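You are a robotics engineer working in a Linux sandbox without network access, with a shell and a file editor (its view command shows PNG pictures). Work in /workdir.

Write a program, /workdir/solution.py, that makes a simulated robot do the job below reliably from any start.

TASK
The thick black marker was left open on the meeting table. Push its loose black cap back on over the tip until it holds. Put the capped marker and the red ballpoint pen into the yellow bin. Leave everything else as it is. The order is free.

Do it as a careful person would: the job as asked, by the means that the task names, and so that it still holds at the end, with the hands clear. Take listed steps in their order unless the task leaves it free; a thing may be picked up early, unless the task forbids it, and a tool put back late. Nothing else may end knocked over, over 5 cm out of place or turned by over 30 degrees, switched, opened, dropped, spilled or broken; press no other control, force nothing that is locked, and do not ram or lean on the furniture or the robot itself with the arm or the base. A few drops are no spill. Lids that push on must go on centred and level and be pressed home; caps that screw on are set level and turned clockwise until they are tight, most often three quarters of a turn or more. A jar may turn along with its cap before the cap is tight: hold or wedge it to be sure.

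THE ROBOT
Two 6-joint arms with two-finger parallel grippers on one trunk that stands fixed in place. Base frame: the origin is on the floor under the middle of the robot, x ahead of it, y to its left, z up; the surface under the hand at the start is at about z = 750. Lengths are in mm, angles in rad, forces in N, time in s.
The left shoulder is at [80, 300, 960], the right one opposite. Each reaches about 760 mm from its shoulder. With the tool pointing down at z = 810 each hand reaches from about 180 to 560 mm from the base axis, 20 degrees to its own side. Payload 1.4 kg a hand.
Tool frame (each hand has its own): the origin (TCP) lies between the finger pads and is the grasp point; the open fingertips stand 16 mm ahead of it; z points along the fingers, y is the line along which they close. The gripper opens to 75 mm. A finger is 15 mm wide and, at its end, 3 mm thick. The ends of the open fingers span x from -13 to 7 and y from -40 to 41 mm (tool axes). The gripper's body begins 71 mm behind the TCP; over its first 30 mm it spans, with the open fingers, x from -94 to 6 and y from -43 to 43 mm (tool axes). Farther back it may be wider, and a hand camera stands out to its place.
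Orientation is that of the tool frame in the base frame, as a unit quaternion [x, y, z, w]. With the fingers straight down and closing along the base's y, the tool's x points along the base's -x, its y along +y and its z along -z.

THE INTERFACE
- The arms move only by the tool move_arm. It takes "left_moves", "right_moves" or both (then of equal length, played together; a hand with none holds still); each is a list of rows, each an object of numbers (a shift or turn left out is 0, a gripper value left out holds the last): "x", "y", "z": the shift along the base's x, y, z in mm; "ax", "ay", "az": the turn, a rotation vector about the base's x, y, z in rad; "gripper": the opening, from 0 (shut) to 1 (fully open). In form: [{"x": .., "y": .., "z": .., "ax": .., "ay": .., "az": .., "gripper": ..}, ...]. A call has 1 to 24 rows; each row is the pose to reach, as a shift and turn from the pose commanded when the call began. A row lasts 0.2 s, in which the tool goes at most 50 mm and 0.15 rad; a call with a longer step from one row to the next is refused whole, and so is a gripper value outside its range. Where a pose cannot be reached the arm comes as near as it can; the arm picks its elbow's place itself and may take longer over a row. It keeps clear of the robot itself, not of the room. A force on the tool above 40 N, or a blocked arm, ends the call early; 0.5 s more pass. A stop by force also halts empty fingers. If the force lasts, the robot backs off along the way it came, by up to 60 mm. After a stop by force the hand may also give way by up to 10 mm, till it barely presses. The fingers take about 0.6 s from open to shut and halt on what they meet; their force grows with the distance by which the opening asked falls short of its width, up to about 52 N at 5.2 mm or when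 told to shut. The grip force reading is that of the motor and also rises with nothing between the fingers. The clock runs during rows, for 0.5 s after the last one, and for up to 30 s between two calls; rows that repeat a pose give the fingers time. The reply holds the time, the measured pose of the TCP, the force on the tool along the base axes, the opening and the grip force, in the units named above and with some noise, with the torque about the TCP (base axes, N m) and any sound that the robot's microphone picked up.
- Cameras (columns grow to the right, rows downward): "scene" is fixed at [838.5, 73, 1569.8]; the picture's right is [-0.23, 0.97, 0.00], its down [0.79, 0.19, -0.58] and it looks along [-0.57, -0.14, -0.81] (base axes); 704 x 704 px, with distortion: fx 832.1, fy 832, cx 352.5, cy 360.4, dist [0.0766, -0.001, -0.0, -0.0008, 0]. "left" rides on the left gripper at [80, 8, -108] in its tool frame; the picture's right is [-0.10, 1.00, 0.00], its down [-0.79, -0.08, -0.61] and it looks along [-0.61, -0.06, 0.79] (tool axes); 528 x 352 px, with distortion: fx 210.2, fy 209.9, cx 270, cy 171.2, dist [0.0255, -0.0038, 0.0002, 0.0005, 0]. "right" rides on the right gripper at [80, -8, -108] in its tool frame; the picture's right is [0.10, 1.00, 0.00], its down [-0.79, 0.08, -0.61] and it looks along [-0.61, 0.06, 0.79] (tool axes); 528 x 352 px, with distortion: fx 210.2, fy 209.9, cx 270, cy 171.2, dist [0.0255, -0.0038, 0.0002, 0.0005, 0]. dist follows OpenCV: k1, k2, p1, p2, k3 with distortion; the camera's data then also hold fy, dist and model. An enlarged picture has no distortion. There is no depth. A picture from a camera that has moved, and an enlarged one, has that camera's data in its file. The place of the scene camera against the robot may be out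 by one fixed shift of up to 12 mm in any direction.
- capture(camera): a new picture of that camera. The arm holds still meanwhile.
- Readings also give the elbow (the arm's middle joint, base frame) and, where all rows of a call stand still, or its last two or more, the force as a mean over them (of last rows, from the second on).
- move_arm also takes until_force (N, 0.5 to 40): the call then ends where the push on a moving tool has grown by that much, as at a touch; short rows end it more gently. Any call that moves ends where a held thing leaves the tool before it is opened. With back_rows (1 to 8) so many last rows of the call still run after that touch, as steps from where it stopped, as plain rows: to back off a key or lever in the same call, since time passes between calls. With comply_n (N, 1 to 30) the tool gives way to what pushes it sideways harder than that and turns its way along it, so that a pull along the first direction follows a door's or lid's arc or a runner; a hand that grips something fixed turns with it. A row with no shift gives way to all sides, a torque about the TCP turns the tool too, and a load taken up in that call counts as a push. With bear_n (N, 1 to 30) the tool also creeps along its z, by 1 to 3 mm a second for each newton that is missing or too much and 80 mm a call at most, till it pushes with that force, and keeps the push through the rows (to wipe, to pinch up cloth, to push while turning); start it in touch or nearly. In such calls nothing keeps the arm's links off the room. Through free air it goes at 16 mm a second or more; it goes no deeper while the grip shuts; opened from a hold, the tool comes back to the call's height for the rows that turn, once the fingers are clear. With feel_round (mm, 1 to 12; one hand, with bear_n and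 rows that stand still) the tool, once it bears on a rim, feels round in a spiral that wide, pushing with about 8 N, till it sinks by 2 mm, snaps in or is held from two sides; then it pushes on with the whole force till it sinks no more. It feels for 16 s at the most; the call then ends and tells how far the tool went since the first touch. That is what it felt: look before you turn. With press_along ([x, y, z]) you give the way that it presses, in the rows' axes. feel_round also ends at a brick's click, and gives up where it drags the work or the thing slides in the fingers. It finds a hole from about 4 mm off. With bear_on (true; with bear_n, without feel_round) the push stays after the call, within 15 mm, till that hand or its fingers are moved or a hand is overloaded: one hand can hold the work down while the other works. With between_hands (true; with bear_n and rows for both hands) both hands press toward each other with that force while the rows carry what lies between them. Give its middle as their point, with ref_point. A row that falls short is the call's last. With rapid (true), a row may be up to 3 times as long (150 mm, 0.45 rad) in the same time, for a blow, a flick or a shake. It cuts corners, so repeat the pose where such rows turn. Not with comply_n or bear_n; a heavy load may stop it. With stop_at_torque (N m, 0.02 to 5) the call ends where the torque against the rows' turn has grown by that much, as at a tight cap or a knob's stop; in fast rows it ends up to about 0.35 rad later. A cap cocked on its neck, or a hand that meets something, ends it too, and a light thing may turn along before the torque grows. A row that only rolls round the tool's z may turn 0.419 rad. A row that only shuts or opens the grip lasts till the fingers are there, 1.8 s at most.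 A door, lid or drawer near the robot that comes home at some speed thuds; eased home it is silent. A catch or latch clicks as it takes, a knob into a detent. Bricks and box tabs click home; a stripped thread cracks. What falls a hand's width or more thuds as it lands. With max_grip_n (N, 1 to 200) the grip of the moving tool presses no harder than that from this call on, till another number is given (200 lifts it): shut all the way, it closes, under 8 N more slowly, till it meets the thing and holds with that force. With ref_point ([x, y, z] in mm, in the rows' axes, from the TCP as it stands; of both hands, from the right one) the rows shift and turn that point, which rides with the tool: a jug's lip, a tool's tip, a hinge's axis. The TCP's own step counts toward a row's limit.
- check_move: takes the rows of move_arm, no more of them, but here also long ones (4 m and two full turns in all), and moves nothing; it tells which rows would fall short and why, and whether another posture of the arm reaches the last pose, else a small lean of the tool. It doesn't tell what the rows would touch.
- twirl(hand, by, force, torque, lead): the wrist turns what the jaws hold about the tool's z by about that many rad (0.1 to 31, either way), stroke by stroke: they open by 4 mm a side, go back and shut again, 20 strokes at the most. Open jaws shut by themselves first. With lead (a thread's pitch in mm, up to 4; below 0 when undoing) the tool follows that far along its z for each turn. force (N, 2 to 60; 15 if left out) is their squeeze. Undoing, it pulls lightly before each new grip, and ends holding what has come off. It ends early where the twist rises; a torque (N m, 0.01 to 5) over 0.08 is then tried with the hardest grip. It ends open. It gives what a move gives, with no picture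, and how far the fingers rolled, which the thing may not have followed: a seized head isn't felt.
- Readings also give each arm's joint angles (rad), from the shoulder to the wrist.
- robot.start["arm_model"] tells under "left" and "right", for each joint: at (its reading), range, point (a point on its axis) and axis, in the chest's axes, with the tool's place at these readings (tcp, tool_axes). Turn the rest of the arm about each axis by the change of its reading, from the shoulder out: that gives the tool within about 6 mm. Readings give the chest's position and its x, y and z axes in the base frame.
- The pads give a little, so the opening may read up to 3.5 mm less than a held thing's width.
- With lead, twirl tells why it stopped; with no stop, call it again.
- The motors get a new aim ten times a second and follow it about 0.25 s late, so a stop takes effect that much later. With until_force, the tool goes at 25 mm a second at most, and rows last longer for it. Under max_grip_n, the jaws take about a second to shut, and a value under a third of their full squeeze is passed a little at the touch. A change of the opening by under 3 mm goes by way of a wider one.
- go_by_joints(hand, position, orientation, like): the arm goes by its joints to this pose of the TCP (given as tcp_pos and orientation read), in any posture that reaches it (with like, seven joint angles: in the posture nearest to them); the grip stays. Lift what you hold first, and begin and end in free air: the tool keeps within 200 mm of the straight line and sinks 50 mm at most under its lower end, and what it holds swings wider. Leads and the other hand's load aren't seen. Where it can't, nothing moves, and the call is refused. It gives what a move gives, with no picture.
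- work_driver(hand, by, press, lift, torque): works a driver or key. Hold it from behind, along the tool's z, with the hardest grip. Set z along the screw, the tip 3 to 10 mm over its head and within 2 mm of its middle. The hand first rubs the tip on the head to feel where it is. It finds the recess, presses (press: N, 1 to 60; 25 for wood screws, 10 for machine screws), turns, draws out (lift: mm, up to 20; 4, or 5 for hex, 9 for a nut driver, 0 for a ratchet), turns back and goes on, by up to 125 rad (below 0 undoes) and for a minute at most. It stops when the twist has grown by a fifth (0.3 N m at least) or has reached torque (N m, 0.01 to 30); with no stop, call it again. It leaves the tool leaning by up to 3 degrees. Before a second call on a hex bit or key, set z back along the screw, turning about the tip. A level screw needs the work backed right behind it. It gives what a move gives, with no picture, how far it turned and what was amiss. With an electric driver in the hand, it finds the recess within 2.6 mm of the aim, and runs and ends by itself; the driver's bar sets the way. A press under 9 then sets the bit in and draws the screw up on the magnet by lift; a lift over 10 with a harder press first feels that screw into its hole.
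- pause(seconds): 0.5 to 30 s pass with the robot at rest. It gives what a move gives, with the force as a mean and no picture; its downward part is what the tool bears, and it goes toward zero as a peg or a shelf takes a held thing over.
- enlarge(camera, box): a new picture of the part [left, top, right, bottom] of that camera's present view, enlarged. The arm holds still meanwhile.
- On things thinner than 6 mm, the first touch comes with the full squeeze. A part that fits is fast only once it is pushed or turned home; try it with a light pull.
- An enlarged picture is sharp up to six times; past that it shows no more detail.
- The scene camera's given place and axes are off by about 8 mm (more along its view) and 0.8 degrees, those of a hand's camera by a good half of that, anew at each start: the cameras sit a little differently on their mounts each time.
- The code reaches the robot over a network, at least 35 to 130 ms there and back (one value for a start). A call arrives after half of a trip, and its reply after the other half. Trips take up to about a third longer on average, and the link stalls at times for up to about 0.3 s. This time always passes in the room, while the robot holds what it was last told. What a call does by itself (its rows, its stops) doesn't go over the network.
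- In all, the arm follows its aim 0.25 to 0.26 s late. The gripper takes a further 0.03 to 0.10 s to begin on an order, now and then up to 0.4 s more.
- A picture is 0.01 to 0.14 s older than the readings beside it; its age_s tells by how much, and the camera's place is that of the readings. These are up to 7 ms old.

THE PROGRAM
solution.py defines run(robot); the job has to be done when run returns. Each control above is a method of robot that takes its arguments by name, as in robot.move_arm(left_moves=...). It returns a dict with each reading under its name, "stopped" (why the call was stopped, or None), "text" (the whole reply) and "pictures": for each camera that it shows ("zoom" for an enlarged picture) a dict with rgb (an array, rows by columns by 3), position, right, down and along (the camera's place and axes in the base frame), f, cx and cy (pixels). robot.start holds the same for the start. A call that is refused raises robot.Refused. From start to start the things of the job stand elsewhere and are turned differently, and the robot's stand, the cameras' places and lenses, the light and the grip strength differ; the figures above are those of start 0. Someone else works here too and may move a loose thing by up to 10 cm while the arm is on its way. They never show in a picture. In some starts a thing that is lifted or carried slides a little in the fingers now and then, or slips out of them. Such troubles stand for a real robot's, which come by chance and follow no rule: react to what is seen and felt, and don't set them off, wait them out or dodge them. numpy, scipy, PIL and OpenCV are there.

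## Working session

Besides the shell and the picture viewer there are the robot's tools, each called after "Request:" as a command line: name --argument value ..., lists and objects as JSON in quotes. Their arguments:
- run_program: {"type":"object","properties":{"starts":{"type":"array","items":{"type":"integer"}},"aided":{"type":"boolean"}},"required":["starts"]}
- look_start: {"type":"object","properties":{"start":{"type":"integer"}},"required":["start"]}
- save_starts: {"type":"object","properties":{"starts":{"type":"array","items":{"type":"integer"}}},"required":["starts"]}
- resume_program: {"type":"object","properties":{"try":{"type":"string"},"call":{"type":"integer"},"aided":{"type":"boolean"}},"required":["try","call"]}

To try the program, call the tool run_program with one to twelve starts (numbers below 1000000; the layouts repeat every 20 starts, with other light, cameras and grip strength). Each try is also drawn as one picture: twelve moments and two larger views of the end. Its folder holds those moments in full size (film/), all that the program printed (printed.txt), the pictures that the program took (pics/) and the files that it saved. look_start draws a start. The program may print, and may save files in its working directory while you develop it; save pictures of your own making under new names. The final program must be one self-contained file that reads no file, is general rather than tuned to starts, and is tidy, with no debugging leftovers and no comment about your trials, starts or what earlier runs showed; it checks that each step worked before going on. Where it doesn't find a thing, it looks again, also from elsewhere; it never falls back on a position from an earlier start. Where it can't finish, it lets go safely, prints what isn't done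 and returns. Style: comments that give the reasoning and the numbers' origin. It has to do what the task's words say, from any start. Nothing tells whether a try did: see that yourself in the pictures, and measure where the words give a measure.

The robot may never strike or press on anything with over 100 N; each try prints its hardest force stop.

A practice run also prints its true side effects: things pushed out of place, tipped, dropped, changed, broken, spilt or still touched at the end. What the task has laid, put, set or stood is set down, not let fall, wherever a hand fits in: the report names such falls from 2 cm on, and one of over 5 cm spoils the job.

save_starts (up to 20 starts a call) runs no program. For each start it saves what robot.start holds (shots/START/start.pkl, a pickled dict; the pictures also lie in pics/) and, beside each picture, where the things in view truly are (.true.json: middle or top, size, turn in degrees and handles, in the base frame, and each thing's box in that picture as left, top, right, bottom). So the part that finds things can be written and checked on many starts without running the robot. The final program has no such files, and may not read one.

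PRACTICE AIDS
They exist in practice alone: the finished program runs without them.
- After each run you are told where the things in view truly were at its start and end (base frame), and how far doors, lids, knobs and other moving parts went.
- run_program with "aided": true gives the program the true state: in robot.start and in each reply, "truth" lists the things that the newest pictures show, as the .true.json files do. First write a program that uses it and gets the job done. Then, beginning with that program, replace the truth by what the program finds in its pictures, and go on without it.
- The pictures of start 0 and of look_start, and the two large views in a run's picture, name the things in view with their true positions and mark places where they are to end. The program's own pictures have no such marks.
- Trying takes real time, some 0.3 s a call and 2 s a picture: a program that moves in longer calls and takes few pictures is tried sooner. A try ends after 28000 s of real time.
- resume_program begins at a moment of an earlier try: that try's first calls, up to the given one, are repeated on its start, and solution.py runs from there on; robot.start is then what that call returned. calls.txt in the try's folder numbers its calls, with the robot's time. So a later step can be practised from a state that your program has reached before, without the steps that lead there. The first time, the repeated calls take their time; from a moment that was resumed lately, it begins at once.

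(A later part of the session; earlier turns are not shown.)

```bash
cd /workdir && cat src/50_rig.py src/70_join.py
```

```text
# ---------------------------------------------------------------- moving and looking

OPEN = 75.0  # the gripper's full opening
STRIDE, SWING = 30.0, 0.1  # the longest shift and turn in a row
CARRY = 45.0  # nothing loose on the table, but the bin, is higher than the standing cap
AMPLE = 25.0  # clearance (mm) that covers the errors of a hand's reading and of what it has seen
ENOUGH = 8.0  # the least clearance that a hand is sent into, once its own camera has seen the place


class Setback(Exception):
    """A step has not worked; the job takes stock and tries again."""


Route = collections.namedtuple("Route", "cost way room rise draw bulge")


class Item:
    def __init__(self, name, shape):
        self.name, self.shape = name, shape
        self.pose = None  # where it was last seen or let go
        self.regrasps = 0  # how often it has been laid down to get a better hold


class Hand:
    def __init__(self, name, start):
        self.name = name
        self.arm = Arm(start["arm_model"][name], np.array(start["chest position"]))
        self.item = None  # what it holds
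        self.grasp = None  # the pose of that in tool axes
        self.trail = np.zeros(6)  # how far each joint's order is ahead of it
        self.tilt = np.eye(3)  # the turn from the hand's true bearing to its reading, as last seen
        self.read(start)
        self.home = self.pose
        mount = Rotation.from_matrix(np.array(CAMERA_AXES[name]).T).as_matrix()
        self.mount = Pose(CAMERA_AT[name], mount)
        fingers = fit_camera_shift(View(start["pictures"][name], self.mount, np.zeros(3), 0.0), self.gap)
        if fingers and fingers.score > 0.7:
            self.mount = self.mount.shifted(-fingers.values)

    def read(self, reply):
        orientation = Rotation.from_quat(reply[self.name + "_orientation"]).as_matrix()
        self.pose = Pose(reply[self.name + "_tcp_pos"], orientation)
        self.gap = reply[self.name + "_finger_gap"]

    @property
    def held(self):
        return self.pose * self.grasp

    @property
    def load(self):
        return (self.item.shape, self.grasp) if self.item else None

    def lead(self, poses):
        """The orders that make the arm follow these poses: a joint that turns back is led by its backlash."""
        joints = self.arm.solve(stack([self.pose] + poses))[0]
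        before, orders = self.trail, []
        for pose, was, now in zip(poses, joints, joints[1:]):
            self.trail = np.clip(self.trail + now - was, -BACKLASH / 2, BACKLASH / 2)
            orders.append(pose * self.arm.forward(now).inverse() * self.arm.forward(now + self.trail - before))
        return orders

    def spare(self, tools):
        """How far (rad) the joints stay from their limits, with the hand truly at these poses."""
        return self.arm.solve(tools.turned(self.tilt, tools.p))[1]

    def balls(self, tools, gap, load):
        """Centres and radii of the balls that cover load, hand and arm, and the joints' spare way."""
        balls = hand_balls(self.name, gap)
        if load:
            carried = thing_balls(load[0])
            balls = np.vstack([np.column_stack([load[1](carried[:, :3]), carried[:, 3]]), balls])
        _, spare, arm = self.arm.solve(tools)
        return np.concatenate([tools(balls[:, :3]), arm], -2), np.r_[balls[:, 3], ARM_RADII], spare


def line(a, b, step):
    """Poses from a to b. A row may go 50 mm and 0.15 rad, of which the backlash may take a third."""
    distance, angle = a.off(b)
    count = int(max(1, np.ceil(distance / min(step, STRIDE)), np.ceil(angle / SWING)))
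    return [a.toward(b, k / count) for k in range(1, count + 1)]


def row(start, pose):
    values = np.r_[pose.p - start.p, turn_vector(pose.R @ start.R.T)]
    return dict(zip(("x", "y", "z", "ax", "ay", "az"), values.tolist()))


class Rig:
    """The robot, with what is known of the room round it."""

    def __init__(self, robot):
        self.robot = robot
        self.hands = [Hand(name, robot.start) for name in ("left", "right")]
        self.lenses = robot.start["pictures"]
        scene = self.lenses["scene"]
        self.scene = Pose(scene["position"], np.column_stack([scene[k] for k in ("right", "down", "along")]))
        self.bin = None
        self.heard = ""
        self.random = np.random.default_rng(0)  # so that a second try at something is not the same as the first

    def other(self, hand):
        return self.hands[hand is self.hands[0]]

    def note(self, reply):
        self.heard += "".join(text for text in reply["text"].splitlines() if text.startswith("heard"))
        for hand in self.hands:
            hand.read(reply)

    def move(self, hand, rows, **options):
        """Play rows, and check that they ran to their end and that all that was held still is."""
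        reply = self.robot.move_arm(**{hand.name + "_moves": rows}, **options)
        self.note(reply)
        if reply["stopped"] and any(each.item for each in self.hands):
            self.note(self.robot.pause(seconds=0.5))  # fingers that have lost their load need time to shut
        for each in self.hands:
            if each.item and each.gap < each.item.shape.radius:
                item, each.item.pose, each.item = each.item, each.held, None
                raise Setback(f"the {item.name} slipped out of the {each.name} hand")
        if reply["stopped"]:
            raise Setback(f"the {hand.name} arm was stopped: {reply['stopped']}")

    def send(self, hand, way, step=STRIDE, gap=None):
        """Follow a list of poses. Rows count from the reading, so what the soft arm lags is made up next time."""
        while way:
            poses = [hand.pose]
            for pose in way:
                poses += line(poses[-1], pose, step)
            now, way = poses[1:24], poses[24:]
            rows = [row(hand.pose, pose) for pose in hand.lead(now if way else now + now[-1:])]  # a row to come to rest
            if gap is not None:
                rows[0]["gripper"] = gap / OPEN
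            self.move(hand, rows)
            distance, angle = hand.pose.off(now[-1])
            if distance > 35 or angle > 0.25:  # several times what the soft joints account for
                raise Setback(f"the {hand.name} arm does not get where it is sent")

    def settle(self, hand, goal, within=1.5, step=15.0, tries=3):
        """Go straight to a pose; the joints' friction leaves errors that take a correction or two."""
        for _ in range(tries):
            distance, angle = hand.pose.off(goal)
            if distance < within and angle < within / 80:
                break
            self.send(hand, [goal], step)

    def grip(self, hand, gap):
        self.move(hand, [{"gripper": min(gap / OPEN, 1.0)}] * 2)

    def shut(self, hand):
        """Softly first, so that a round thing settles between the pads rather than shooting out; then firmly."""
        for force in (5, 200):
            self.move(hand, [{"gripper": 0.0}] * 2, max_grip_n=force)

    def room(self, hand, tools, gap, load=None, low=False, other=None):
        """The least clearance (mm) at poses of the tool; 0.1 rad before a joint's limit counts as 10 mm.

        With low, the hand is at work: it may enter the bin, and fingertips and load may meet the table.
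        other is the other hand's (centres, radii), if that is not to be taken as parked.
        """
        centres, radii, spare = hand.balls(tools, gap, load)
        height = centres[..., 2] - TABLE + (15 if low else AMPLE - CARRY)
        if low:
            height[..., :8 + 7 * bool(load)] = np.inf
        gaps = np.minimum(height, box_distance(centres, COLUMN))
        gaps[..., :-8] = np.minimum(gaps, box_distance(centres, PLATE))[..., :-8]  # the arm stands on the plate
        if self.bin:
            gaps = np.minimum(gaps, bin_distance(centres, self.bin, low))
        idle = self.other(hand)
        others, other_radii = idle.balls(idle.home, OPEN, None)[:2] if other is None else other
        if len(others):
            near = box_distance(centres, others) < radii + other_radii.max() + 2 * AMPLE
            gaps[near] = np.minimum(gaps[near], (cdist(centres[near], others) - other_radii).min(1, initial=np.inf))
        return np.minimum((gaps - radii).min(-1), 100 * spare)

    def travel(self, hand, goal, gap=None):
        """Go through free air: up if need be, over by the joints (so that the wrist turns the right way), down."""
        idle = self.other(hand)
        other = idle.balls(idle.pose, idle.gap, idle.load)[:2]

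        def route(rise, draw, bulge=0.0):
            # An arm near full stretch can only rise if it also draws in toward its shoulder.
            top = max(hand.pose.p[2], goal.p[2]) + rise
            a, b = (end.shifted(max(top - end.p[2], 0) * (Z + draw * unit(across(hand.arm.points[0] - end.p, Z))))
                    for end in (hand.pose, goal))
            first, last = hand.arm.solve(stack([a, b]))[0]
            share = np.linspace(0, 1, 60)[:, None]
            over = hand.arm.forward(first + share * (last - first) + 4 * share * (1 - share) * bulge)
            way = stack([hand.pose.toward(a, k / 8) for k in range(8)] + [over[k] for k in range(60)]
                        + [b.toward(goal, k / 8) for k in range(1, 9)])
            room = self.room(hand, way, max(hand.gap, gap or 0), hand.load, other=other)
            length = np.linalg.norm(np.diff(way.p, axis=0), axis=1).sum()
            return Route((np.maximum(AMPLE + 5 - room, 0) ** 2).sum() + 0.8 * length, way, room, rise, draw, bulge)

        plain = [route(-100, 0)] + [route(rise, draw) for rise in (0, 30, 60, 100, 150) for draw in (0, 0.8)]
        best = min(plain, key=lambda each: each.cost)
        for k in range(150):  # detours: each one strays at random from the best so far
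            if best.room.min() >= min(AMPLE - 10, best.room[0] - 2, best.room[-1] - 2):
                break
            stray = self.random.normal(0, (1.0, 0.3)[k % 2], 8)
            best = min(best, route(best.rise + 40 * stray[0], best.draw + 0.5 * stray[1], best.bulge + 0.25 * stray[2:]),
                       key=lambda each: each.cost)
        if best.room.min() < min(0, best.room[0]) - 2:
            raise Setback(f"the {hand.name} hand has no free way")
        way = best.way
        stops = [hand.pose]  # as few as keep to the route
        for k in range(1, len(way.p) - 1):
            distance, angle = stops[-1].off(way[k + 1])
            if distance > STRIDE or angle > SWING:
                stops.append(way[k])
        self.send(hand, stops[1:] + [goal], gap=gap)

    def park(self, hand):
        if hand.pose.off(hand.home)[0] > 20:
            self.travel(hand, hand.home)

    def touch_down(self, hand, goal):
        """Lower the hand till fingertips or load meet the ground, which is expected at goal."""
        above, pushed = goal.shifted(10 * Z), 0.0
        for _ in range(3):
            before = hand.pose.p[2]
            self.settle(hand, above, within=2.5, step=20.0, tries=1)
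            short = hand.pose.p[2] - above.p[2]
            pushed += short
            if short > 10 and before - hand.pose.p[2] < 4:  # no headway, 20 mm over the ground
                self.send(hand, [hand.pose.shifted((pushed + 10) * Z)], 15.0)
                raise Setback(f"the {hand.name} hand meets something on its way down")
        # A stop on force would be fooled by the joints' friction; a bearing push allows for it.
        self.move(hand, [{"z": 0}] * 8, bear_n=3, press_along=[0, 0, -1])

    def look(self, hand=None, at=None, margin=0.0):
        """A picture of a hand's camera, or else the scene's, enlarged round the points at if these are given.

        What the robot itself covers is left out.
        """
        name = hand.name if hand else "scene"
        # The scene camera is given as off by 0.8 degrees, a hand by 2 to 6.
        camera = (hand.pose * hand.mount, hand.pose.p, 0.04) if hand else (self.scene, self.scene.p, 0.01)
        zoom = None if at is None else View(self.lenses[name], *camera).frame(at, margin)
        if zoom is None:
            view = View(self.robot.capture(camera=name)["pictures"][name], *camera)
        else:
            view = View(self.robot.enlarge(camera=name, box=zoom)["pictures"]["zoom"], *camera)
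        if hand:
            view.hide([hand.pose(part) for part in hand_parts(hand.gap)], 1.0)
        return view

    def look_at_table(self, hand=None, at=None, margin=0.0):
        """As look, but with all of the robot and its loads left out."""
        view = self.look(hand, at, margin)
        view.hide([PLATE, COLUMN], 12)
        for each in self.hands:
            if each is not hand:
                view.hide([each.pose(part) for part in hand_parts(each.gap)], 12)
                centres, radii, _ = each.balls(each.pose, each.gap, each.load)
                view.hide_balls(centres, radii + 12)
            elif each.item:
                view.hide([each.held(part) for part in each.item.shape.parts + each.item.shape.blank], 4)
        return view

    def refit_grasp(self, hand, view):
        """See how a thing lies in the fingers; they let it slide and swing only in their own plane."""
        pad = hand.pose(PAD)
        pivot = pad - across(pad - hand.held.p, hand.held.axis)
        best = None
        for along, aside, swing in ((3, 1.5, 0.03), (24, 8, 0.4)):
            found = fit_in_air(view, hand.item.shape, hand.held, hand.pose.R[:, 1], pivot,
                               (along, 1, aside, swing, 0.02), 1.5)
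            if found and found.seen > 0.1 and found.score > (best.score + 0.05 if best else 0.5):
                best = found
            if best and best.score > 0.9:
                break
        if best:
            hand.grasp = hand.pose.inverse() * best.pose
        return best is not None

    def check_grasp(self, hand):
        return self.refit_grasp(hand, self.look(hand, hand.held(np.outer(hand.item.shape.ends, X)), 30))


# ---------------------------------------------------------------- putting the cap on

SEATED = SHOULDER - NIB  # the gap from nib to mouth, once the cap is home


def point_of(item, pose):
    """The nib or the mouth."""
    return pose(item.shape.ends[1] * X)


class Joining:
    """One hand holds the marker still, the other brings the cap.

    The cap goes on only within about 4 mm and 5 degrees, and the hands' readings are worse than that.
    So the readings serve only to carry on from what the two hands' cameras have seen.
    """

    def __init__(self, rig, holder, capper):
        self.rig, self.holder, self.capper = rig, holder, capper
        self.offset = Pose()  # how the cap lies, as the holder has it, against its own hand's reading
        self.ahead = 0.0  # how far the orders have run ahead of the cap: the soft arms make it a push

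    @property
    def cap(self):
        return self.capper.held * self.offset

    @property
    def way(self):
        """The direction of the push, as the mean of both readings."""
        return unit(self.capper.held.axis - self.holder.held.axis)

    def errors(self):
        """The gap from nib to mouth, the cap's miss to the side, and the turn that would line it up."""
        marker, cap = self.holder.held, self.cap
        apart = cap(MOUTH * X) - marker(NIB * X)
        return apart @ marker.axis, across(apart, marker.axis), turn_onto(cap.axis, -marker.axis)

    def aim(self, gap):
        now, aside, R = self.errors()
        return self.capper.pose.turned(R, self.capper.held(MOUTH * X)).shifted((now - gap) * self.way - aside)

    def expected(self, hand):
        """The other hand's part, where this hand's camera should see it."""
        return self.cap if hand is self.holder else self.capper.held * self.cap.inverse() * self.holder.held

    def look(self, hand, slack):
        other = self.rig.other(hand).item
        front = self.expected(hand)(np.outer(other.shape.ends[1] - np.array([0, 50]), X))
        view = self.rig.look(hand, np.vstack([hand.pose(PAD), front]), 12 + slack)
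        if self.errors()[0] > 0:
            self.rig.refit_grasp(hand, view)
        view.hide([hand.held(part) for part in hand.item.shape.parts + hand.item.shape.blank], 0.5)
        return view

    def locate(self, hand, view, shape, slack):
        """Find the other hand's part, of this shape, within slack mm.

        Gives the normal of the plane through camera and own part, and the shift and lean for the cap
        that would make things lie as seen.
        """
        other, guess = self.rig.other(hand), self.expected(hand)
        point = point_of(other.item, guess)
        # Black fingers on black plastic leave no outline, and where they lie on it is 3 mm unsure.
        fingers = [other.grasp.inverse()((part[:, None] + box((-3, 3), (-1, 1), (-3, 3))).reshape(-1, 3))
                   for part in hand_parts(other.gap)[:4]]
        shape = Shape(shape.colour, shape.parts, shape.blank + fingers, shape.rings, shape.ends, shape.radius)
        normal, lean = unit(np.cross(hand.held.axis, hand.held.p - view.position)), min(slack, 12) / 90
        found = fit_in_air(view, shape, guess, normal, point, (slack, slack, slack, lean, lean), 1.0 + slack / 10)
        if found is None or found.score < 0.65 or found.seen < 0.15:
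            return None
        shift = (point_of(other.item, found.pose) - point) * (1 if hand is self.holder else -1)
        return normal, shift, found.pose.axis - guess.axis

    def correct(self, shift, lean):
        cap = self.cap
        cap = cap.turned(turn_onto(cap.axis, unit(cap.axis + lean)), cap(MOUTH * X)).shifted(shift)
        self.offset = self.capper.held.inverse() * cap

    def sight(self):
        """A first look from afar, by the capper's camera alone: the readings may be 40 mm out."""
        found = self.locate(self.capper, self.look(self.capper, 40), MARKER_FRONT, 40)
        if found is None:
            raise Setback("the marker is not to be seen from the cap")
        self.correct(found[1], np.zeros(3))

    def measure(self, slack):
        """Look with both cameras. Tells whether each has seen the other hand's part."""
        views = {hand: self.look(hand, slack) for hand in (self.holder, self.capper)}
        normals = []
        # The long marker is the easier to find, and that tells the holder's camera how far off the cap is.
        for hand, shape in ((self.capper, MARKER if slack < 10 else MARKER_FRONT), (self.holder, CAP)):
            found = self.locate(hand, views[hand], shape, slack)
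            if found is None:
                return False
            # Each camera is exact across its plane; the holder's also sees the gap from the side.
            normal, shift, lean = found
            normals.append(normal)
            known = np.array(normals + [self.way])
            wanted = np.zeros((len(known), 2))
            wanted[-2] = normal @ shift, normal @ lean
            if hand is self.holder and self.errors()[0] > 0:
                wanted[-1, 0] = self.way @ shift
            self.correct(*np.linalg.lstsq(known, wanted, rcond=0.1)[0].T)
        return True

    def line_up(self):
        """Close in by steps, till the cap stands 5 mm before the nib, within 1.5 mm and 2 degrees."""
        self.sight()
        self.rig.settle(self.capper, self.aim(18), within=3.0)
        slack, gap, blind = 14.0, 18.0, 0
        for _ in range(9):
            seen = self.measure(slack)
            now, aside, R = self.errors()
            miss, angle = np.linalg.norm(aside), np.linalg.norm(turn_vector(R))
            if seen and now < 8 and miss < 1.5 and angle < rad(2):
                return
            blind += not seen
            if blind > 2:
                raise Setback("the cameras do not make out nib and cap")
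            slack = 5.0 if seen else slack + 9
            gap = 5.0 if seen and (miss < 6 or gap == 5) else 10.0
            self.rig.settle(self.capper, self.aim(gap), within=1.0, step=6.0)
        raise Setback("the cap does not come into line")

    def advance(self, distance):
        before, tool = self.errors()[0], self.capper.pose
        poses = line(tool, tool.shifted(distance * self.way), 3.0)
        self.rig.move(self.capper, [row(tool, pose) for pose in poses + poses[-1:]])
        self.ahead += distance - (before - self.errors()[0])

    def rock(self):
        """Free a cap that has jammed askew: tilt it all round about its mouth, under the push."""
        tool, mouth = self.capper.pose, self.capper.held(MOUTH * X)
        frame = pose_along(mouth, self.way, Z).R
        turns = [turn(frame @ (0, np.cos(a), np.sin(a)) * rad(6)) for a in np.arange(13) * np.pi / 6]
        self.rig.move(self.capper, [row(tool, tool.turned(R, mouth)) for R in turns] + [row(tool, tool)] * 2)

    def push_home(self):
        """Push till the cap snaps on. That takes about 5 N, and the arms give about 1 N for each mm."""
        self.rig.heard = ""
        for gap in (-6, -17):  # the nib's cone is narrower than the mouth, so there is still play to steer in
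            self.rig.settle(self.capper, self.aim(gap), within=2.0, step=4.0, tries=2)
            if self.errors()[0] > gap + 6:
                raise Setback("the nib does not enter the cap")
        if self.measure(3.0):
            self.rig.send(self.capper, [self.aim(-20)], 3.0)
        while "snap" not in self.rig.heard and self.ahead < 26:
            self.advance(6.0)
        if "snap" not in self.rig.heard:
            self.rock()
        return "snap" in self.rig.heard

    def holds(self):
        """Take the push back and pull lightly: the cap comes off only at about 9 N."""
        self.rig.heard, before = "", self.errors()[0]
        self.advance(-self.ahead - 6)
        # The arms' give shows as 3 to 4 mm in the readings; a loose cap would follow twice as far.
        return "pop" not in self.rig.heard and self.errors()[0] - before < 6

    def withdraw(self, gap):
        self.rig.send(self.capper, [self.capper.pose.shifted(-(gap + max(self.ahead, 0)) * self.way)], 10.0)
```

```bash
cd /workdir && cat src/30_vision.py src/35_search.py
```

```text
# ---------------------------------------------------------------- pictures

NEAR = 15.0  # a camera sees nothing nearer than this


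def sample(image, uv):
    """Bilinear values of a picture at any array of pixel places."""
    flat = uv.reshape(-1, 2).astype(np.float32)
    flat = np.pad(flat, ((0, -len(flat) % 1024), (0, 0))).reshape(-1, 1024, 2)
    out = cv2.remap(image, flat, None, cv2.INTER_LINEAR, borderMode=cv2.BORDER_REPLICATE)
    count = uv.size // 2
    return out.reshape(flat.shape[0] * 1024, -1)[:count].reshape(uv.shape[:-1] + (-1,))


class View:
    """A picture with the pose of its camera, which may be off by about tilt rad round a pivot."""

    def __init__(self, picture, camera, pivot, tilt):
        self.rgb = np.asarray(picture["rgb"], np.float32)
        self.position, self.axes, self.pivot, self.tilt = camera.p, camera.R.T, pivot, tilt
        self.f = np.array([picture["f"], picture.get("fy", picture["f"])], float)
        self.centre = np.array([picture["cx"], picture["cy"]], float)
        self.k = np.array(picture.get("dist", (0, 0))[:2], float)
        self.free = np.ones(self.rgb.shape[:2], np.uint8)  # pixels that nothing known hides
        self.free[[0, 1, -2, -1]] = self.free[:, [0, 1, -2, -1]] = 0
        self.layers = {}
        self.ground = TABLE  # the height of what the things in it lie on

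    def depth(self, points):
        return (points - self.position) @ self.axes[2]

    def distort(self, xy):
        r2 = np.minimum((xy ** 2).sum(-1, keepdims=True), 3.0)  # the lens model ends outside the picture
        return self.centre + self.f * xy * (1 + self.k[0] * r2 + self.k[1] * r2 ** 2)

    def project(self, points):
        q = (np.asarray(points, float) - self.position) @ self.axes.T
        return self.distort(q[..., :2] / np.maximum(q[..., 2:], NEAR))

    def rays(self, uv):
        xy = seen = (np.asarray(uv, float) - self.centre) / self.f
        for _ in range(5):
            r2 = (xy ** 2).sum(-1, keepdims=True)
            xy = seen / (1 + self.k[0] * r2 + self.k[1] * r2 ** 2)
        return unit(xy @ self.axes[:2] + self.axes[2])

    def on_plane(self, uv, z):
        d = self.rays(uv)
        return self.position + d * (z - self.position[2]) / np.minimum(d[..., 2:], -1e-3)

    def scale(self, point):
        """Pixels per mm at a point."""
        return self.f[0] / max(self.depth(point), 30.0)

    def frame(self, points, margin):
        """A box of the picture's own shape round these points and margin mm more, or None if it gains little."""
        size = np.array(self.free.shape[::-1])
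        uv = np.clip(self.project(points), 0, size)
        share = max((np.ptp(uv, axis=0) + 2 * margin * self.scale(points.mean(0))) / size)
        half = size * max(share, 1 / 5) / 2  # enlarging stays sharp up to six times
        middle = np.clip((uv.min(0) + uv.max(0)) / 2, half, size - half)
        return [int(v) for v in np.r_[middle - half, middle + half]] if share < 0.85 else None

    def hide(self, parts, margin):
        """Leave out the pixels that these convex parts cover, and margin mm round them."""
        for part in parts:
            q = (part - self.position) @ self.axes.T
            q = (q[:, None] + margin * box((-1, 1), (-1, 1), (0,))).reshape(-1, 3)
            a, b = q[q[:, 2] > NEAR, None], q[q[:, 2] <= NEAR]  # cut off what lies behind the camera
            q = np.vstack([a[:, 0], (a + (b - a) * (a[..., 2:] - NEAR) / (a - b)[..., 2:]).reshape(-1, 3)])
            if len(q):
                uv = np.rint(self.distort(q[:, :2] / q[:, 2:])).astype(np.int32)
                cv2.fillConvexPoly(self.free, cv2.convexHull(uv), 0)

    def hide_balls(self, centres, radii):
        for centre, radius, uv in zip(centres, radii, self.project(centres)):
            if self.depth(centre) > radius:
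                cv2.circle(self.free, tuple(int(v) for v in uv), int(radius * self.scale(centre)), 0, -1)

    def shows(self, uv):
        h, w = self.free.shape
        return self.free[np.clip(np.rint(uv[..., 1]), 0, h - 1).astype(int),
                         np.clip(np.rint(uv[..., 0]), 0, w - 1).astype(int)] > 0

    def layer(self, colour, blur):
        """Ratios and logarithms of the colours, which the light changes little."""
        key = colour, max(0.5, round(blur * 2) / 2)
        if key not in self.layers:
            r, g, b = cv2.split(cv2.GaussianBlur(self.rgb, (0, 0), key[1]))
            if colour == "black":  # brightness, and two hues for where the black plastic shines
                image = cv2.merge([np.log(np.maximum(np.maximum(r, g), b) + 8),
                                   1.5 * np.log((g + 20) / (r + 20)), 0.7 * np.log((b + 20) / (g + 20))])
            elif colour == "red":
                image = np.maximum(2 * (r - g) / (r + g + b + 20), 0)
            else:
                image = np.maximum(3 * (np.minimum(r, 1.3 * g) - b) / (r + g + b + 20) - 0.3, 0)
            self.layers[key] = image
        return self.layers[key]

    def contrast(self, colour, inside, outside, blur):
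        """How much the pairs of pixels look like a thing of that colour before something else."""
        image = self.layer(colour, blur)
        d = sample(image, outside) - sample(image, inside)
        if colour != "black":
            return np.maximum(-d[..., 0], 0)
        brighter = np.maximum(d[..., 0], -0.25 * d[..., 0])
        return np.sqrt(brighter ** 2 + d[..., 1] ** 2 + d[..., 2] ** 2)

    def edge(self, colour, uv, normal, reach):
        return self.contrast(colour, uv - reach * normal, uv + reach * normal, reach / 1.5)


def outline(view, shape, pose, spacing):
    """Points (own axes) about spacing mm apart on a shape's outline, and their outward normals in the picture."""
    parts = shape.parts + shape.blank
    pixels = [view.project(pose(part)) for part in parts]
    hulls = [cv2.convexHull(uv.astype(np.float32), returnPoints=False).ravel() for uv in pixels]
    sides = []
    for uv, hull in zip(pixels, hulls):
        d = np.roll(uv[hull], -1, axis=0) - uv[hull]
        sides.append((uv[hull], unit(np.column_stack([d[:, 1], -d[:, 0]])), np.linalg.norm(d, axis=1)))
    step = spacing * view.scale(pose.p)
    # Only its ends tell where along itself a slender thing lies, so they get more points.
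    lengthwise = unit(np.diff(view.project(pose([-X, X])), axis=0)[0])
    stress = np.ptp(shape.ends) / (4 * shape.radius) if shape.radius else 0.0
    points, normals = [], []
    for i, part in enumerate(shape.parts):
        corners, (_, normal, length) = part[hulls[i]], sides[i]
        length = length * (1 + stress * (normal @ lengthwise) ** 4)
        run = np.r_[0, np.cumsum(length)]
        at = np.arange(step / 2, run[-1], max(step, run[-1] / 400))
        k = np.minimum(np.searchsorted(run, at) - 1, len(length) - 1)
        share = ((at - run[k]) / np.maximum(length[k], 1e-9))[:, None]
        P = corners[k] + share * (np.roll(corners, -1, axis=0)[k] - corners[k])
        probe = view.project(pose(P)) + 0.3 * step * normal[k]
        keep = view.depth(pose(P)) > 20
        for j, (start, n, _) in enumerate(sides):
            if j != i:
                keep &= (probe @ n.T - (start * n).sum(1)).max(1) > 0
        points.append(P[keep])
        normals.append(normal[k][keep])
    facing = pose.inverse()(view.position)
    for x, way in shape.rings:
        a = np.arctan2(facing[2], facing[1]) + span(0.7, spacing / shape.radius / 2)
        P = np.column_stack([np.full(len(a), x), shape.radius * np.cos(a), shape.radius * np.sin(a)])
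        points.append(P)
        normals.append(unit(view.project(pose(P + way * X)) - view.project(pose(P))))
    return np.vstack(points), np.vstack(normals)


class Fit:
    """A shape laid over a picture: score is the mean strength of its outline (0 to 1), seen the share in view."""

    def __init__(self, values, pose, score, seen):
        self.values, self.pose, self.score, self.seen = values, pose, score, seen


def best_fit(fits):
    return max(filter(None, fits), key=lambda found: found.score, default=None)


def fit(view, colour, trace, place, start, sigma, shifts, coarse, tries=3):
    """Find the values for which an outline lies best on the picture's edges.

    place(values) gives the pose and trace(pose) the outline; sigma tells how far each value may stray
    from start. The shifts from start are tried first, with edges blurred to coarse mm. The best few are
    then drawn to the nearest edges by least squares, searching ever closer round the outline.
    """
    start, sigma = np.array(start, float), np.array(sigma, float)
    nudge = np.minimum(sigma, 1.0) * 1e-2
    scale = view.scale(place(start).p)
    fine = max(1.3, 0.12 * coarse * scale)

    def slopes(values, points):
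        here = place(values)(points)
        return here, np.array([(place(values + d)(points) - here) / d.sum() for d in np.diag(nudge)])

    def rate(uv, normals, reach):
        shown = view.shows(uv)
        strength = np.tanh(view.edge(colour, uv, normals, reach) / 0.35) * shown
        return strength.sum(-1) / np.maximum(shown.sum(-1), 1), shown.mean(-1)

    points, normals = trace(place(start))
    if len(points) < 8:
        return None
    few = slice(None, None, max(1, len(points) // 90))
    here, slope = slopes(start, points[few])
    score, seen = rate(view.project(here + np.tensordot(shifts, slope, 1)), normals[few], max(1.3, coarse * scale))
    # What is hidden counts as a weak edge, so that a sliver in view cannot win.
    merit = score * seen + 0.3 * (1 - seen) - 0.01 * ((shifts / sigma) ** 2).sum(1)
    best, best_merit = None, -np.inf
    for _ in range(tries):
        top = merit.argmax()
        if merit[top] == -np.inf:
            break
        values = start + shifts[top]
        merit[np.abs(np.tensordot(shifts - shifts[top], slope[:, ::6], 1)).max((1, 2)) < 2.5 * coarse] = -np.inf
        for search in np.array([1.5, 1.0, 0.7, 0.5, 0.35, 0.25]) * coarse * scale + 1.0:
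            points, normals = trace(place(values))
            here, lean = slopes(values, points)
            uv = view.project(here)
            along = np.linspace(-search, search, 17)
            strength = view.edge(colour, uv[:, None] + along[:, None] * normals[:, None], normals[:, None],
                                 max(fine, search / 4))
            peak = np.clip((strength * np.exp(-0.35 * (along / search) ** 2)).argmax(1), 1, 15)
            a, b, c = (strength[np.arange(len(uv)), peak + d] for d in (-1, 0, 1))
            miss = along[peak] + np.clip((c - a) / np.maximum(4 * b - 2 * a - 2 * c, 1e-6), -1, 1) * search / 8
            trust = np.tanh(b / 0.35) ** 2 * view.shows(uv)
            J = ((view.project(here + lean * nudge[:, None, None]) - uv) * normals).sum(-1).T / nudge
            change = np.zeros(len(start))
            for _ in range(4):
                # Neighbouring points err alike, so each counts as if it were some pixels unsure.
                weight = trust / (1 + ((miss - J @ change) / (0.35 * search)) ** 2) ** 2 / (1.5 * fine) ** 2
                change = np.linalg.solve((J.T * weight) @ J + np.diag(sigma ** -2),
                                         J.T @ (weight * miss) - (values - start) / sigma ** 2)
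            values = values + change
        pose = place(values)
        points, normals = trace(pose)
        # Shiny plastic mirrors the table along its rim, so the verdict looks some way to either side.
        score, seen = rate(view.project(pose(points)), normals, max(1.5 * fine, 0.8 * scale))
        total = score * seen + 0.3 * (1 - seen) - 0.01 * (((values - start) / sigma) ** 2).sum()
        if total > best_merit:
            best, best_merit = Fit(values, pose, float(score), float(seen)), total
    return best


def fit_camera_shift(view, gap):
    """How far the fingers lie from where a hand's camera (view in tool axes) expects them."""
    points, ahead = [], []
    for side in (-1, 1):
        corners = finger_points(FINGER_EDGE, gap, side)[::side]
        for a, b in zip(corners[:-1], corners[1:]):
            for share in np.linspace(0.1, 0.9, 8):
                points.append(a + share * (b - a))
                ahead.append(points[-1] + 0.01 * (b - a))
    points, ahead = np.array(points), np.array(ahead)

    def trace(pose):
        d = view.project(pose(ahead)) - view.project(pose(points))
        return points, unit(np.column_stack([-d[:, 1], d[:, 0]]))

    # The mounts are given as off by about 4.5 mm; the search spans more than twice that.
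    shifts = lattice(span(10, 1), span(10, 1), span(12, 3)) @ view.axes
    return fit(view, "black", trace, Pose, np.zeros(3), [6, 6, 6], shifts, 1.2)


def fit_in_air(view, shape, guess, side, pivot, slack, coarse):
    """Fit a round thing near its guessed pose.

    slack holds how far it may be off: in mm along itself, toward side and square to both, then in rad
    about side and about that third direction. The turns go round pivot.
    """
    frame = pose_along(pivot, guess.axis, side).R

    def place(v):
        return guess.turned(turn(frame @ (0, v[3], v[4])), pivot).shifted(frame @ v[:3])

    # Only what moves the outline much in the picture needs to be searched.
    reach = np.abs(np.array(shape.ends) - (pivot - guess.p) @ guess.axis).max()
    sight = unit(pivot - view.position) @ frame
    shown = np.sqrt(1 - sight[[0, 1, 2, 2, 1]] ** 2) * [1, 1, 1, reach / 2, reach / 2]
    shifts = lattice(*[span(half, coarse / max(share, 0.1)) for half, share in zip(slack, shown)])
    return fit(view, shape.colour, lambda pose: outline(view, shape, pose, 1.0), place, np.zeros(5),
               np.maximum(slack, [1.5, 1.5, 1.5, 0.03, 0.03]), shifts, coarse)


# ---------------------------------------------------------------- finding things on the table

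UPRIGHT = pose_along((0, 0, 0), -Z, X).R  # the cap on its mouth
WORK_AREA = (150, 700), (-520, 520)  # x and y within which an arm can pick a thing up


def resting(shape, x, y, heading, standing=False, ground=TABLE):
    """The pose of a shape that lies, or stands, on the table."""
    height = ground + (MOUTH if standing else shape.radius)
    return Pose(np.stack(np.broadcast_arrays(x, y, height), -1),
                turn_about(Z, heading) @ (UPRIGHT if standing else np.eye(3)))


def is_standing(pose):
    return abs(pose.axis[2]) > 0.7


def fit_on_table(view, shape, guess, slack, swing, coarse, tries=3, tilt=(0, 0)):
    """Fit a shape near its guessed pose, within slack mm and swing rad. The result's pose is the level one.

    tilt is the camera's tilt against its reading, if an earlier fit has shown it.
    """
    def level_pose(v):
        return Pose(guess.p + v[:3], turn(v[3] * Z) @ guess.R)

    def place(v):  # to a camera that is tilted against its reading, the table seems tilted
        return level_pose(v).turned(turn((v[4], v[5], 0)), view.pivot)

    reach = max(abs(shape.ends[0]), 20) if shape.radius else 120
    # From close by, a long thing's length in the picture depends much on the hand's height.
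    heights = span(8, 4) if view.position[2] - TABLE < 200 and reach > 30 else [0]
    shifts = lattice(span(slack, coarse), span(slack, coarse), heights, span(swing, 1.5 * coarse / reach), [0], [0])
    # A hand's height reads up to 7 mm off.
    sigma = [2 * slack, 2 * slack, 4, max(2 * swing, 1e-3), view.tilt, view.tilt]
    found = best_fit(fit(view, shape.colour, lambda pose: outline(view, look, pose, reach / 40 + 0.5), place,
                         np.r_[0, 0, 0, 0, tilt], sigma, shifts, coarse, tries)
                     for look in ((CAP, SHINY_CAP) if is_standing(guess) else (shape,)))
    if found:
        found.seeming, found.pose, found.tilt = found.pose, level_pose(found.values), found.values[4:]
    return found


def right_colour(view, shape, found):
    """A shadow or the red pen can have a black thing's outline, but not its colour."""
    if shape is PEN:
        return True
    body = view.project(found.seeming(lattice(np.linspace(*shape.ends, 16)[1:-1], span(4, 4), span(4, 4))))
    body = body[view.shows(body)]
    if len(body) == 0 or sample(view.layer("red", 1.0), body).mean() > 0.25:
        return False
    # The darkest third of the cap is at least three times darker than the table; twice is asked for.
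    brightness = view.layer("black", 1.0)
    darker = np.median(brightness[view.free > 0, 0]) - np.percentile(sample(brightness, body)[:, 0], 33)
    return shape is not CAP or darker > np.log(2.1)


def rod_merits(view, shape, poses):
    """A quick test of many poses of a round thing: does it stand out along both sides and at both ends?"""
    sight = unit(poses.p - view.position)
    side = unit(np.cross(poses.axis, sight))[:, None]
    ahead = np.cross(sight[:, None], side)  # the way its axis runs in the picture
    cos = np.abs((poses.axis * sight).sum(-1))[:, None, None]
    low, high = shape.ends
    stations = np.r_[-59, np.linspace(2, high - 22, 5)] if shape.rings else np.linspace(low + 6, high - 6, 6)
    blur = 1.3 * view.scale(np.median(poses.p, 0))

    def test(inside, *outsides):
        inside, outsides = view.project(inside), [view.project(o) for o in outsides]
        strength = np.min([view.contrast(shape.colour, inside, o, blur) for o in outsides], 0)
        shown = np.all([view.shows(uv) for uv in [inside] + outsides], 0)
        return np.where(shown, np.tanh(strength / 0.4), 0.3).mean(1)

    middle = poses(stations[:, None] * X)
    merit = test(middle, middle + side * (shape.radius + 5), middle - side * (shape.radius + 5))
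    beyond = ahead * np.sign((ahead[:, 0] * poses.axis).sum(-1))[:, None, None] * (6 + shape.radius * cos)
    ends = test(poses([(low + 5) * X, (high - 7) * X]), poses([low * X, high * X]) + beyond * [[-1], [1]])
    if shape.rings:  # the white label between the black parts
        return 0.45 * merit + 0.2 * ends + 0.35 * test(poses([-59 * X, 3 * X]), poses([-42 * X, -12 * X]),
                                                       poses([-34 * X, -22 * X]))
    return 0.6 * merit + 0.4 * ends


def spot(view, shape, near=None):
    """All that looks like this shape on the table (within near = (place, mm), if given), the best first."""
    image = view.layer(shape.colour, 1.0)
    image = -image[..., 0] if shape.colour == "black" else image
    size = int(30 * view.f[0] / (view.position[2] - TABLE)) | 1  # only what is narrower than this is of interest
    image = cv2.morphologyEx(image, cv2.MORPH_TOPHAT, np.ones((size, size), np.uint8))
    pixels = np.argwhere((image > 0.3) & (view.free > 0))[:, ::-1]
    guesses = []
    for standing in (False, True) if shape is CAP else (False,):
        height = resting(shape, 0, 0, 0, standing, view.ground).p[2]
        seeds = np.unique(np.rint(view.on_plane(pixels, height)[:, :2] / 3.5) * 3.5, axis=0)
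        seeds = seeds[np.all([(seeds[:, i] > lo) & (seeds[:, i] < hi) for i, (lo, hi) in enumerate(WORK_AREA)], 0)]
        if near is not None:
            seeds = seeds[np.linalg.norm(seeds - near[0][:2], axis=1) < near[1]]
        if not len(seeds):
            continue
        seeds = seeds[::len(seeds) // 4000 + 1]
        headings = [0.0] if standing else np.arange(12) * np.pi / 12 if shape is CAP else np.arange(60) * np.pi / 30
        # A seed on the marker is taken as the middle of its black barrel.
        tried = [resting(shape, *seeds.T, h, standing, view.ground) * Pose(-15 * X * bool(shape.rings))
                 for h in headings]
        merits = np.array([rod_merits(view, shape, poses) for poses in tried])
        for _ in range(3):
            h, k = np.unravel_index(merits.argmax(), merits.shape)
            if merits[h, k] < 0.5:
                break
            guesses.append((merits[h, k], tried[h][k]))
            merits[:, np.linalg.norm(seeds - seeds[k], axis=1) < 0.6 * shape.ends[1] + 10] = 0
    found = []
    for merit, guess in guesses:
        coarse = max(2.0, 1.3 / view.scale(guess.p))
        swing = 0 if is_standing(guess) else 0.25 if shape is CAP else 0.06
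        result = fit_on_table(view, shape, guess, 12 if swing < 0.2 else 6, swing, coarse, 1)
        if result and result.seen > 0.45 and right_colour(view, shape, result):
            result.score = (result.score + merit) / 2
            found.append(result)
    return sorted(found, key=lambda result: -result.score)


def spot_bin(view):
    """The bin: first the pose whose shadow best covers the yellow patch, then its outline."""
    yellow = ((view.layer("yellow", 1.0) > 0.35) & (view.free > 0)).astype(np.uint8)
    yellow = cv2.morphologyEx(yellow, cv2.MORPH_OPEN, np.ones((7, 7), np.uint8))  # pencils are too thin
    pixels = np.argwhere(yellow)[::7, ::-1]
    if len(pixels) < 200:
        return None
    middle = np.median(view.on_plane(pixels, TABLE + 55), 0)
    patch, free = yellow[::4, ::4] > 0, view.free[::4, ::4] > 0
    corners = np.vstack(BIN.parts)

    def overlaps(places):
        out = []
        for uv in view.project(resting(BIN, *places.T)(corners)) / 4:
            shadow = np.zeros(patch.shape, np.uint8)
            cv2.fillConvexPoly(shadow, cv2.convexHull(np.rint(np.clip(uv, -2000, 2000)).astype(np.int32)), 1)
            shadow = (shadow > 0) & free
            out.append((shadow & patch).sum() / (shadow | patch).sum())
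        return np.array(out)

    places = lattice(middle[0] + span(75, 25), middle[1] + span(75, 25), np.arange(24) * np.pi / 12)
    first = places[overlaps(places).argmax()]
    best = None
    for quarter in range(4):  # turned by a quarter or a half, the bin looks much the same
        place = first + [0, 0, quarter * np.pi / 2]
        for step in (12, 5):
            places = place + lattice(span(2 * step, step), span(2 * step, step), span(step / 60, step / 120))
            place = places[overlaps(places).argmax()]
        found = fit_on_table(view, BIN, resting(BIN, *place), 10, 0.05, 5.0, 1)
        if found and found.seen > 0.25 and (best is None or found.score > best.score):
            best = found
    return best


def spot_clutter(view):
    """Places on the table where something small lies: what differs from the median of its surroundings."""
    size = int(40 * view.f[0] / (view.position[2] - TABLE)) | 1
    picture = cv2.GaussianBlur(view.rgb, (0, 0), 1.0)
    ground = cv2.medianBlur(picture.astype(np.uint8), size).astype(np.float32)
    odd = np.abs(np.log((picture + 10) / (ground + 10))).max(2) > 0.4
    yellow = cv2.morphologyEx((view.layer("yellow", 1.0) > 0.2).astype(np.uint8), cv2.MORPH_OPEN, np.ones((7, 7)))
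    pixels = np.argwhere(odd & (view.free > 0) & (cv2.dilate(yellow, np.ones((11, 11))) == 0))[:, ::-1]
    places = np.unique(np.rint(view.on_plane(pixels, TABLE + 4) / 10) * 10, axis=0)
    return places[np.all([(places[:, i] > lo) & (places[:, i] < hi) for i, (lo, hi) in enumerate(WORK_AREA)], 0)]
```

```bash
cd /workdir && cat dev/build.sh dev/hooks.py dev/t24.py dev/t26.py dev/lg.sh; cat /tmp/ed.py; ls
```

```text
cd /workdir; cat src/*.py > dev/sol.py
if [ "$1" = dev ]; then cat dev/sol.py dev/hooks.py $2 > solution.py; fi
if [ "$1" = final ]; then cp dev/sol.py solution.py; fi


# ================= dev hooks =================
import pickle as _pickle, time as _time, traceback as _tb, functools as _ft
_MAX = 400; _LOG = []; _STATE = dict(t=0.0, n=0, truth={}, pic=0)
def _pack(r):
    r = dict(r)
    if r.get("pictures"):
        r["pictures"] = {k: {**v, "rgb": None} for k, v in r["pictures"].items()}
    return r
class _Rec:
    def __init__(s, robot):
        s.r = robot; s.start = robot.start; s.Refused = getattr(robot, "Refused", Exception); _LOG.append(("start", {}, _pack(robot.start))); s.see(robot.start)
    def see(s, o):
        if o.get("truth"): _STATE["truth"] = {**_STATE["truth"], **{t["name"]: t for t in o["truth"] if t["centre"][1] < 560}}
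        _STATE["t"] = o.get("time", _STATE["t"])
    def __getattr__(s, name):
        def call(**kw):
            if _STATE["n"] >= _MAX: raise KeyboardInterrupt("call budget")
            o = getattr(s.r, name)(**kw); _LOG.append((name, kw, _pack(o))); _STATE["n"] += 1; s.see(o)
            extra = [l[:150] for l in o["text"].splitlines() if l.startswith("heard") or "out of reach" in l]
            if o.get("stopped") or extra: P("   !!", name, o.get("stopped"), extra)
            return o
        return call
_print = print; _F = None if "_REPLAY" in globals() else open("log.txt", "w")
def P(*a): _print("%3d %6.1f" % (_STATE["n"], _STATE["t"]), *a, flush=True, file=_F)
def print(*a, **k):
    P(*a)
    if _F: _print(_STATE["n"], *a, flush=True)
def _d(T):
    if T is None: return "None"
    return "%s hd%d el%d" % (_v(T.p), np.degrees(heading_of(T.axis)), np.degrees(np.arcsin(np.clip(T.axis[2], -1, 1))))
def _v(p): return "[" + " ".join("%.1f" % x for x in p) + "]"
def _tool(T): return "%s hd%d lean%d" % (_v(T.p), np.degrees(heading_of(T.axis)), np.degrees(np.arccos(-T.R[2, 2])))
def _arg(a):
    if isinstance(a, (Hand, Item)): return a.name
    if isinstance(a, Option): return "%s grasp %s lim %.0f" % (a.hand.name, _d(a.grasp), min(a.limit, 99))
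    if isinstance(a, Pose): return _tool(a)
    if isinstance(a, np.ndarray): return str(a.round())
    if isinstance(a, (int, float)): return "%.1f" % a
    return "."
_TN = dict(pen="ballpoint pen", marker="permanent marker", cap="marker cap")
def _tr(name):
    t = _STATE["truth"].get(_TN.get(name, name))
    return "" if t is None else "TRUE %s yaw %s tilt %s" % (t["centre"], t.get("yaw"), t.get("tilt"))
def _wrap(cls, name, after=None, before=True):
    f = getattr(cls, name)
    @_ft.wraps(f)
    def g(s, *a, **k):
        if before: P(name, *[_arg(x) for x in a])
        r = f(s, *a, **k)
        if after: P("  ->", name, after(s, r, *a))
        return r
    setattr(cls, name, g)
for _n in ("find", "pick", "lay_down", "put_away", "put_cap_on", "overlook", "recover"): _wrap(Job, _n)
_wrap(Job, "find_bin", lambda s, r: _d(s.bin) + " " + _tr("parts bin"))
_wrap(Job, "confirm", lambda s, r, h, it, g: "%s %s %s" % (r, _d(it.pose), _tr(it.name)), False)
_wrap(Job, "track", lambda s, r, h, it, sl, *a: "%.2f %s %s" % (r.score, _d(it.pose), _tr(it.name)), False)
_wrap(Job, "measure_bin", lambda s, r, h, sl: "%s %s tilt %s %s" % (r, _d(s.bin), np.degrees(turn_vector(h.tilt)).round(1), _tr("parts bin")), False)
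_wrap(Job, "let_go", lambda s, r, h, i: _tool(h.pose))
_wrap(Rig, "travel", lambda s, r, h, g, *a: "%s %s off %.1f" % (h.name, _tool(h.pose), h.pose.off(g)[0]), False)
_wrap(Rig, "touch_down", lambda s, r, h, g: "%s vs goal %s F %s" % (_tool(h.pose), (h.pose.p - g.p).round(1), _LOG[-1][2][h.name + "_contact_force"]), False)
_wrap(Rig, "grip", lambda s, r, h, g: "%s %.1f" % (h.name, h.gap), False)
_wrap(Rig, "shut", lambda s, r, h: "%s %.1f" % (h.name, h.gap), False)
_wrap(Rig, "check_grasp", lambda s, r, h: "%s %s grasp %s held %s %s" % (h.name, r, _d(h.grasp), _d(h.held), _tr(h.item.name)), False)
def _je(s, r, *a):
    g, aside, R = s.errors()
    return "%s gap %.1f miss %.1f angle %.1f ahead %.1f offset %s %s" % (r, g, np.linalg.norm(aside), np.degrees(np.linalg.norm(turn_vector(R))), s.ahead, s.offset.p.round(1), np.degrees(turn_vector(s.offset.R)).round(1))
for _n in ("sight", "measure", "advance", "rock", "holds"): _wrap(Joining, _n, _je, False)
def _fw(name):
    f = globals()[name]
    def g(view, shape, *a, **k):
        _STATE["depth"] = _STATE.get("depth", 0) + 1
        try: r = f(view, shape, *a, **k)
        finally: _STATE["depth"] -= 1
        if _STATE["depth"] == 0:
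            for x in (r[:3] if isinstance(r, list) else [r]):
                P("       ", name, shape.colour, shape.ends, None if x is None else "%.2f/%.2f %s v %s" % (x.score, x.seen, _d(x.pose), np.r_[x.values[:3], np.degrees(x.values[3:])].round(1)))
            if "_SHOW" in globals(): _SHOW(name, view, shape, r, a)
        return r
    globals()[name] = g
for _n in ("fit_on_table", "fit_in_air", "spot"): _fw(_n)
_pib = place_in_bin
def place_in_bin(rig, hand, item, grasp, others, rounds=12):
    r = _pib(rig, hand, item, grasp, others, rounds)
    if rounds > 4: P("   place_in_bin", hand.name, _d(rig.bin.inverse() * r[0]), "room %.1f" % r[1])
    return r
_run = run
def run(robot):
    t0 = _time.time(); c0 = _time.process_time()
    try: globals().get("_experiment", _run)(_Rec(robot))
    except KeyboardInterrupt: print('BUDGET')
    except BaseException: _tb.print_exc(file=__import__("sys").stdout)
    finally:
        P("END real %.0f cpu %.0f" % (_time.time() - t0, _time.process_time() - c0))
        if "_REPLAY" not in globals(): _pickle.dump(_LOG, open("rec.pkl", "wb"))
from t10 import *
import sys
for i in range(int(sys.argv[1]),20,2):
    g,th=rig(i); t0=time.time(); out=[]
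    for dx in (0,45):
        g.bin=g.bin.shifted(dx*X)
        pen=Item('pen',PEN); cd=Item('cd',CAPPED); pen.pose=resting(PEN,*th['ballpoint pen']['centre'][:2],rad(19.5))
        others=[]
        for it in (pen,cd):
            ops=binning_options(g,it,others)
            o=best_option(g,it,ops) if it is pen else None
            tag='' if o or it is cd else '*'
            o=o or max(ops,key=lambda o:option_merit(o,40),default=None)
            if o is None: out.append('NONE'); continue
            P,r=place_in_bin(g,o.hand,it,o.grasp,others); T=P*o.grasp.inverse()
            at=-(o.grasp.inverse()(PAD))[0]
            out.append('%s%s at%3d ln%3d lim%3d room%3d fall%3d'%(tag,o.hand.name[0],abs(at),np.degrees(np.arcsin(o.grasp.axis[2]*np.sign(o.grasp.axis[0]))),o.limit,r,P.p[2]-TABLE-6-it.shape.radius))
            if it is pen: pen2=Item('p',PEN); pen2.pose=P; others=[pen2]
    print(i,' | '.join(out),'%.0fs'%(time.time()-t0),flush=True)
import sys,glob; sys.path.insert(0,'/workdir/dev')
from rp import *
rows=[]
for d in sorted(sum([glob.glob(f'/workdir/runs/{p}*') for p in sys.argv[1:]],[])):
    run=os.path.basename(d); r=Rec(run); last=r.log[0][2]; b=None
    for n,(name,kw,o) in enumerate(r.log):
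        tr=[t for t in o.get('truth',[]) if t['name']=='parts bin']
        if name=='move_arm':
            h='left' if kw.get('left_moves') else 'right'; R=kw[h+'_moves'][-1]
            if 'x' in R and 'bear_n' not in kw:
                ask=np.array([R['x'],R['y'],R['z']]); got=np.array(o[h+'_tcp_pos'])-last[h+'_tcp_pos']
                rows.append((o[h+'_joint angles'][3],np.linalg.norm(got-ask),np.linalg.norm(ask),(got-ask)[2]))
            if tr and b and np.linalg.norm(np.subtract(tr[0]['centre'],b['centre']))>2.5:
                print(run,n,h,'bin',np.subtract(tr[0]['centre'],b['centre'])[:2],tr[0]['yaw']-b['yaw'],'ask',{k:round(v) for k,v in R.items() if k in 'xyz'},'bear' if 'bear_n' in kw else '', 'grip' if 'gripper' in R else '','z',o[h+'_tcp_pos'][2],'elbow %.2f'%o[h+'_joint angles'][3])
        if tr: b=tr[0]
        if 'left_tcp_pos' in o: last=o
a=np.array(rows)
for lo,hi in((0,.35),(.35,.45),(.45,.55),(.55,.7),(.7,.9),(.9,1.3),(1.3,3)):
    k=(a[:,0]>=lo)&(a[:,0]<hi)
    if k.any(): print(lo,hi,k.sum(),'err pct',np.percentile(a[k,1],[50,75,90,100]).round(1),'dz',np.percentile(a[k,3],[5,50,95]).round(1))
# short log of a run: lg.sh RUN [from [to]]
d=$(ls -d /workdir/runs/$1* | head -1); [ -d /workdir/runs/$1 ] && d=/workdir/runs/$1; f=$d/log.txt; [ -f $f ] || f=$d/printed.txt
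grep -v 'fit_on_table\|spot \|fit_in_air\|-> travel' $f | awk -v a=${2:-0} -v b=${3:-9999} '{ if ($1+0>0) n=$1+0; if (n>=a && n<=b) print }' | cut -c1-175
import sys
def ed(path, old, new):
    p='/workdir/src/'+path; s=open(p).read()
    assert s.count(old)==1, (path, s.count(old), old[:60])
    open(p,'w').write(s.replace(old,new))
dev
log.txt
pics
runs
shots
solution.py
src
start0
```

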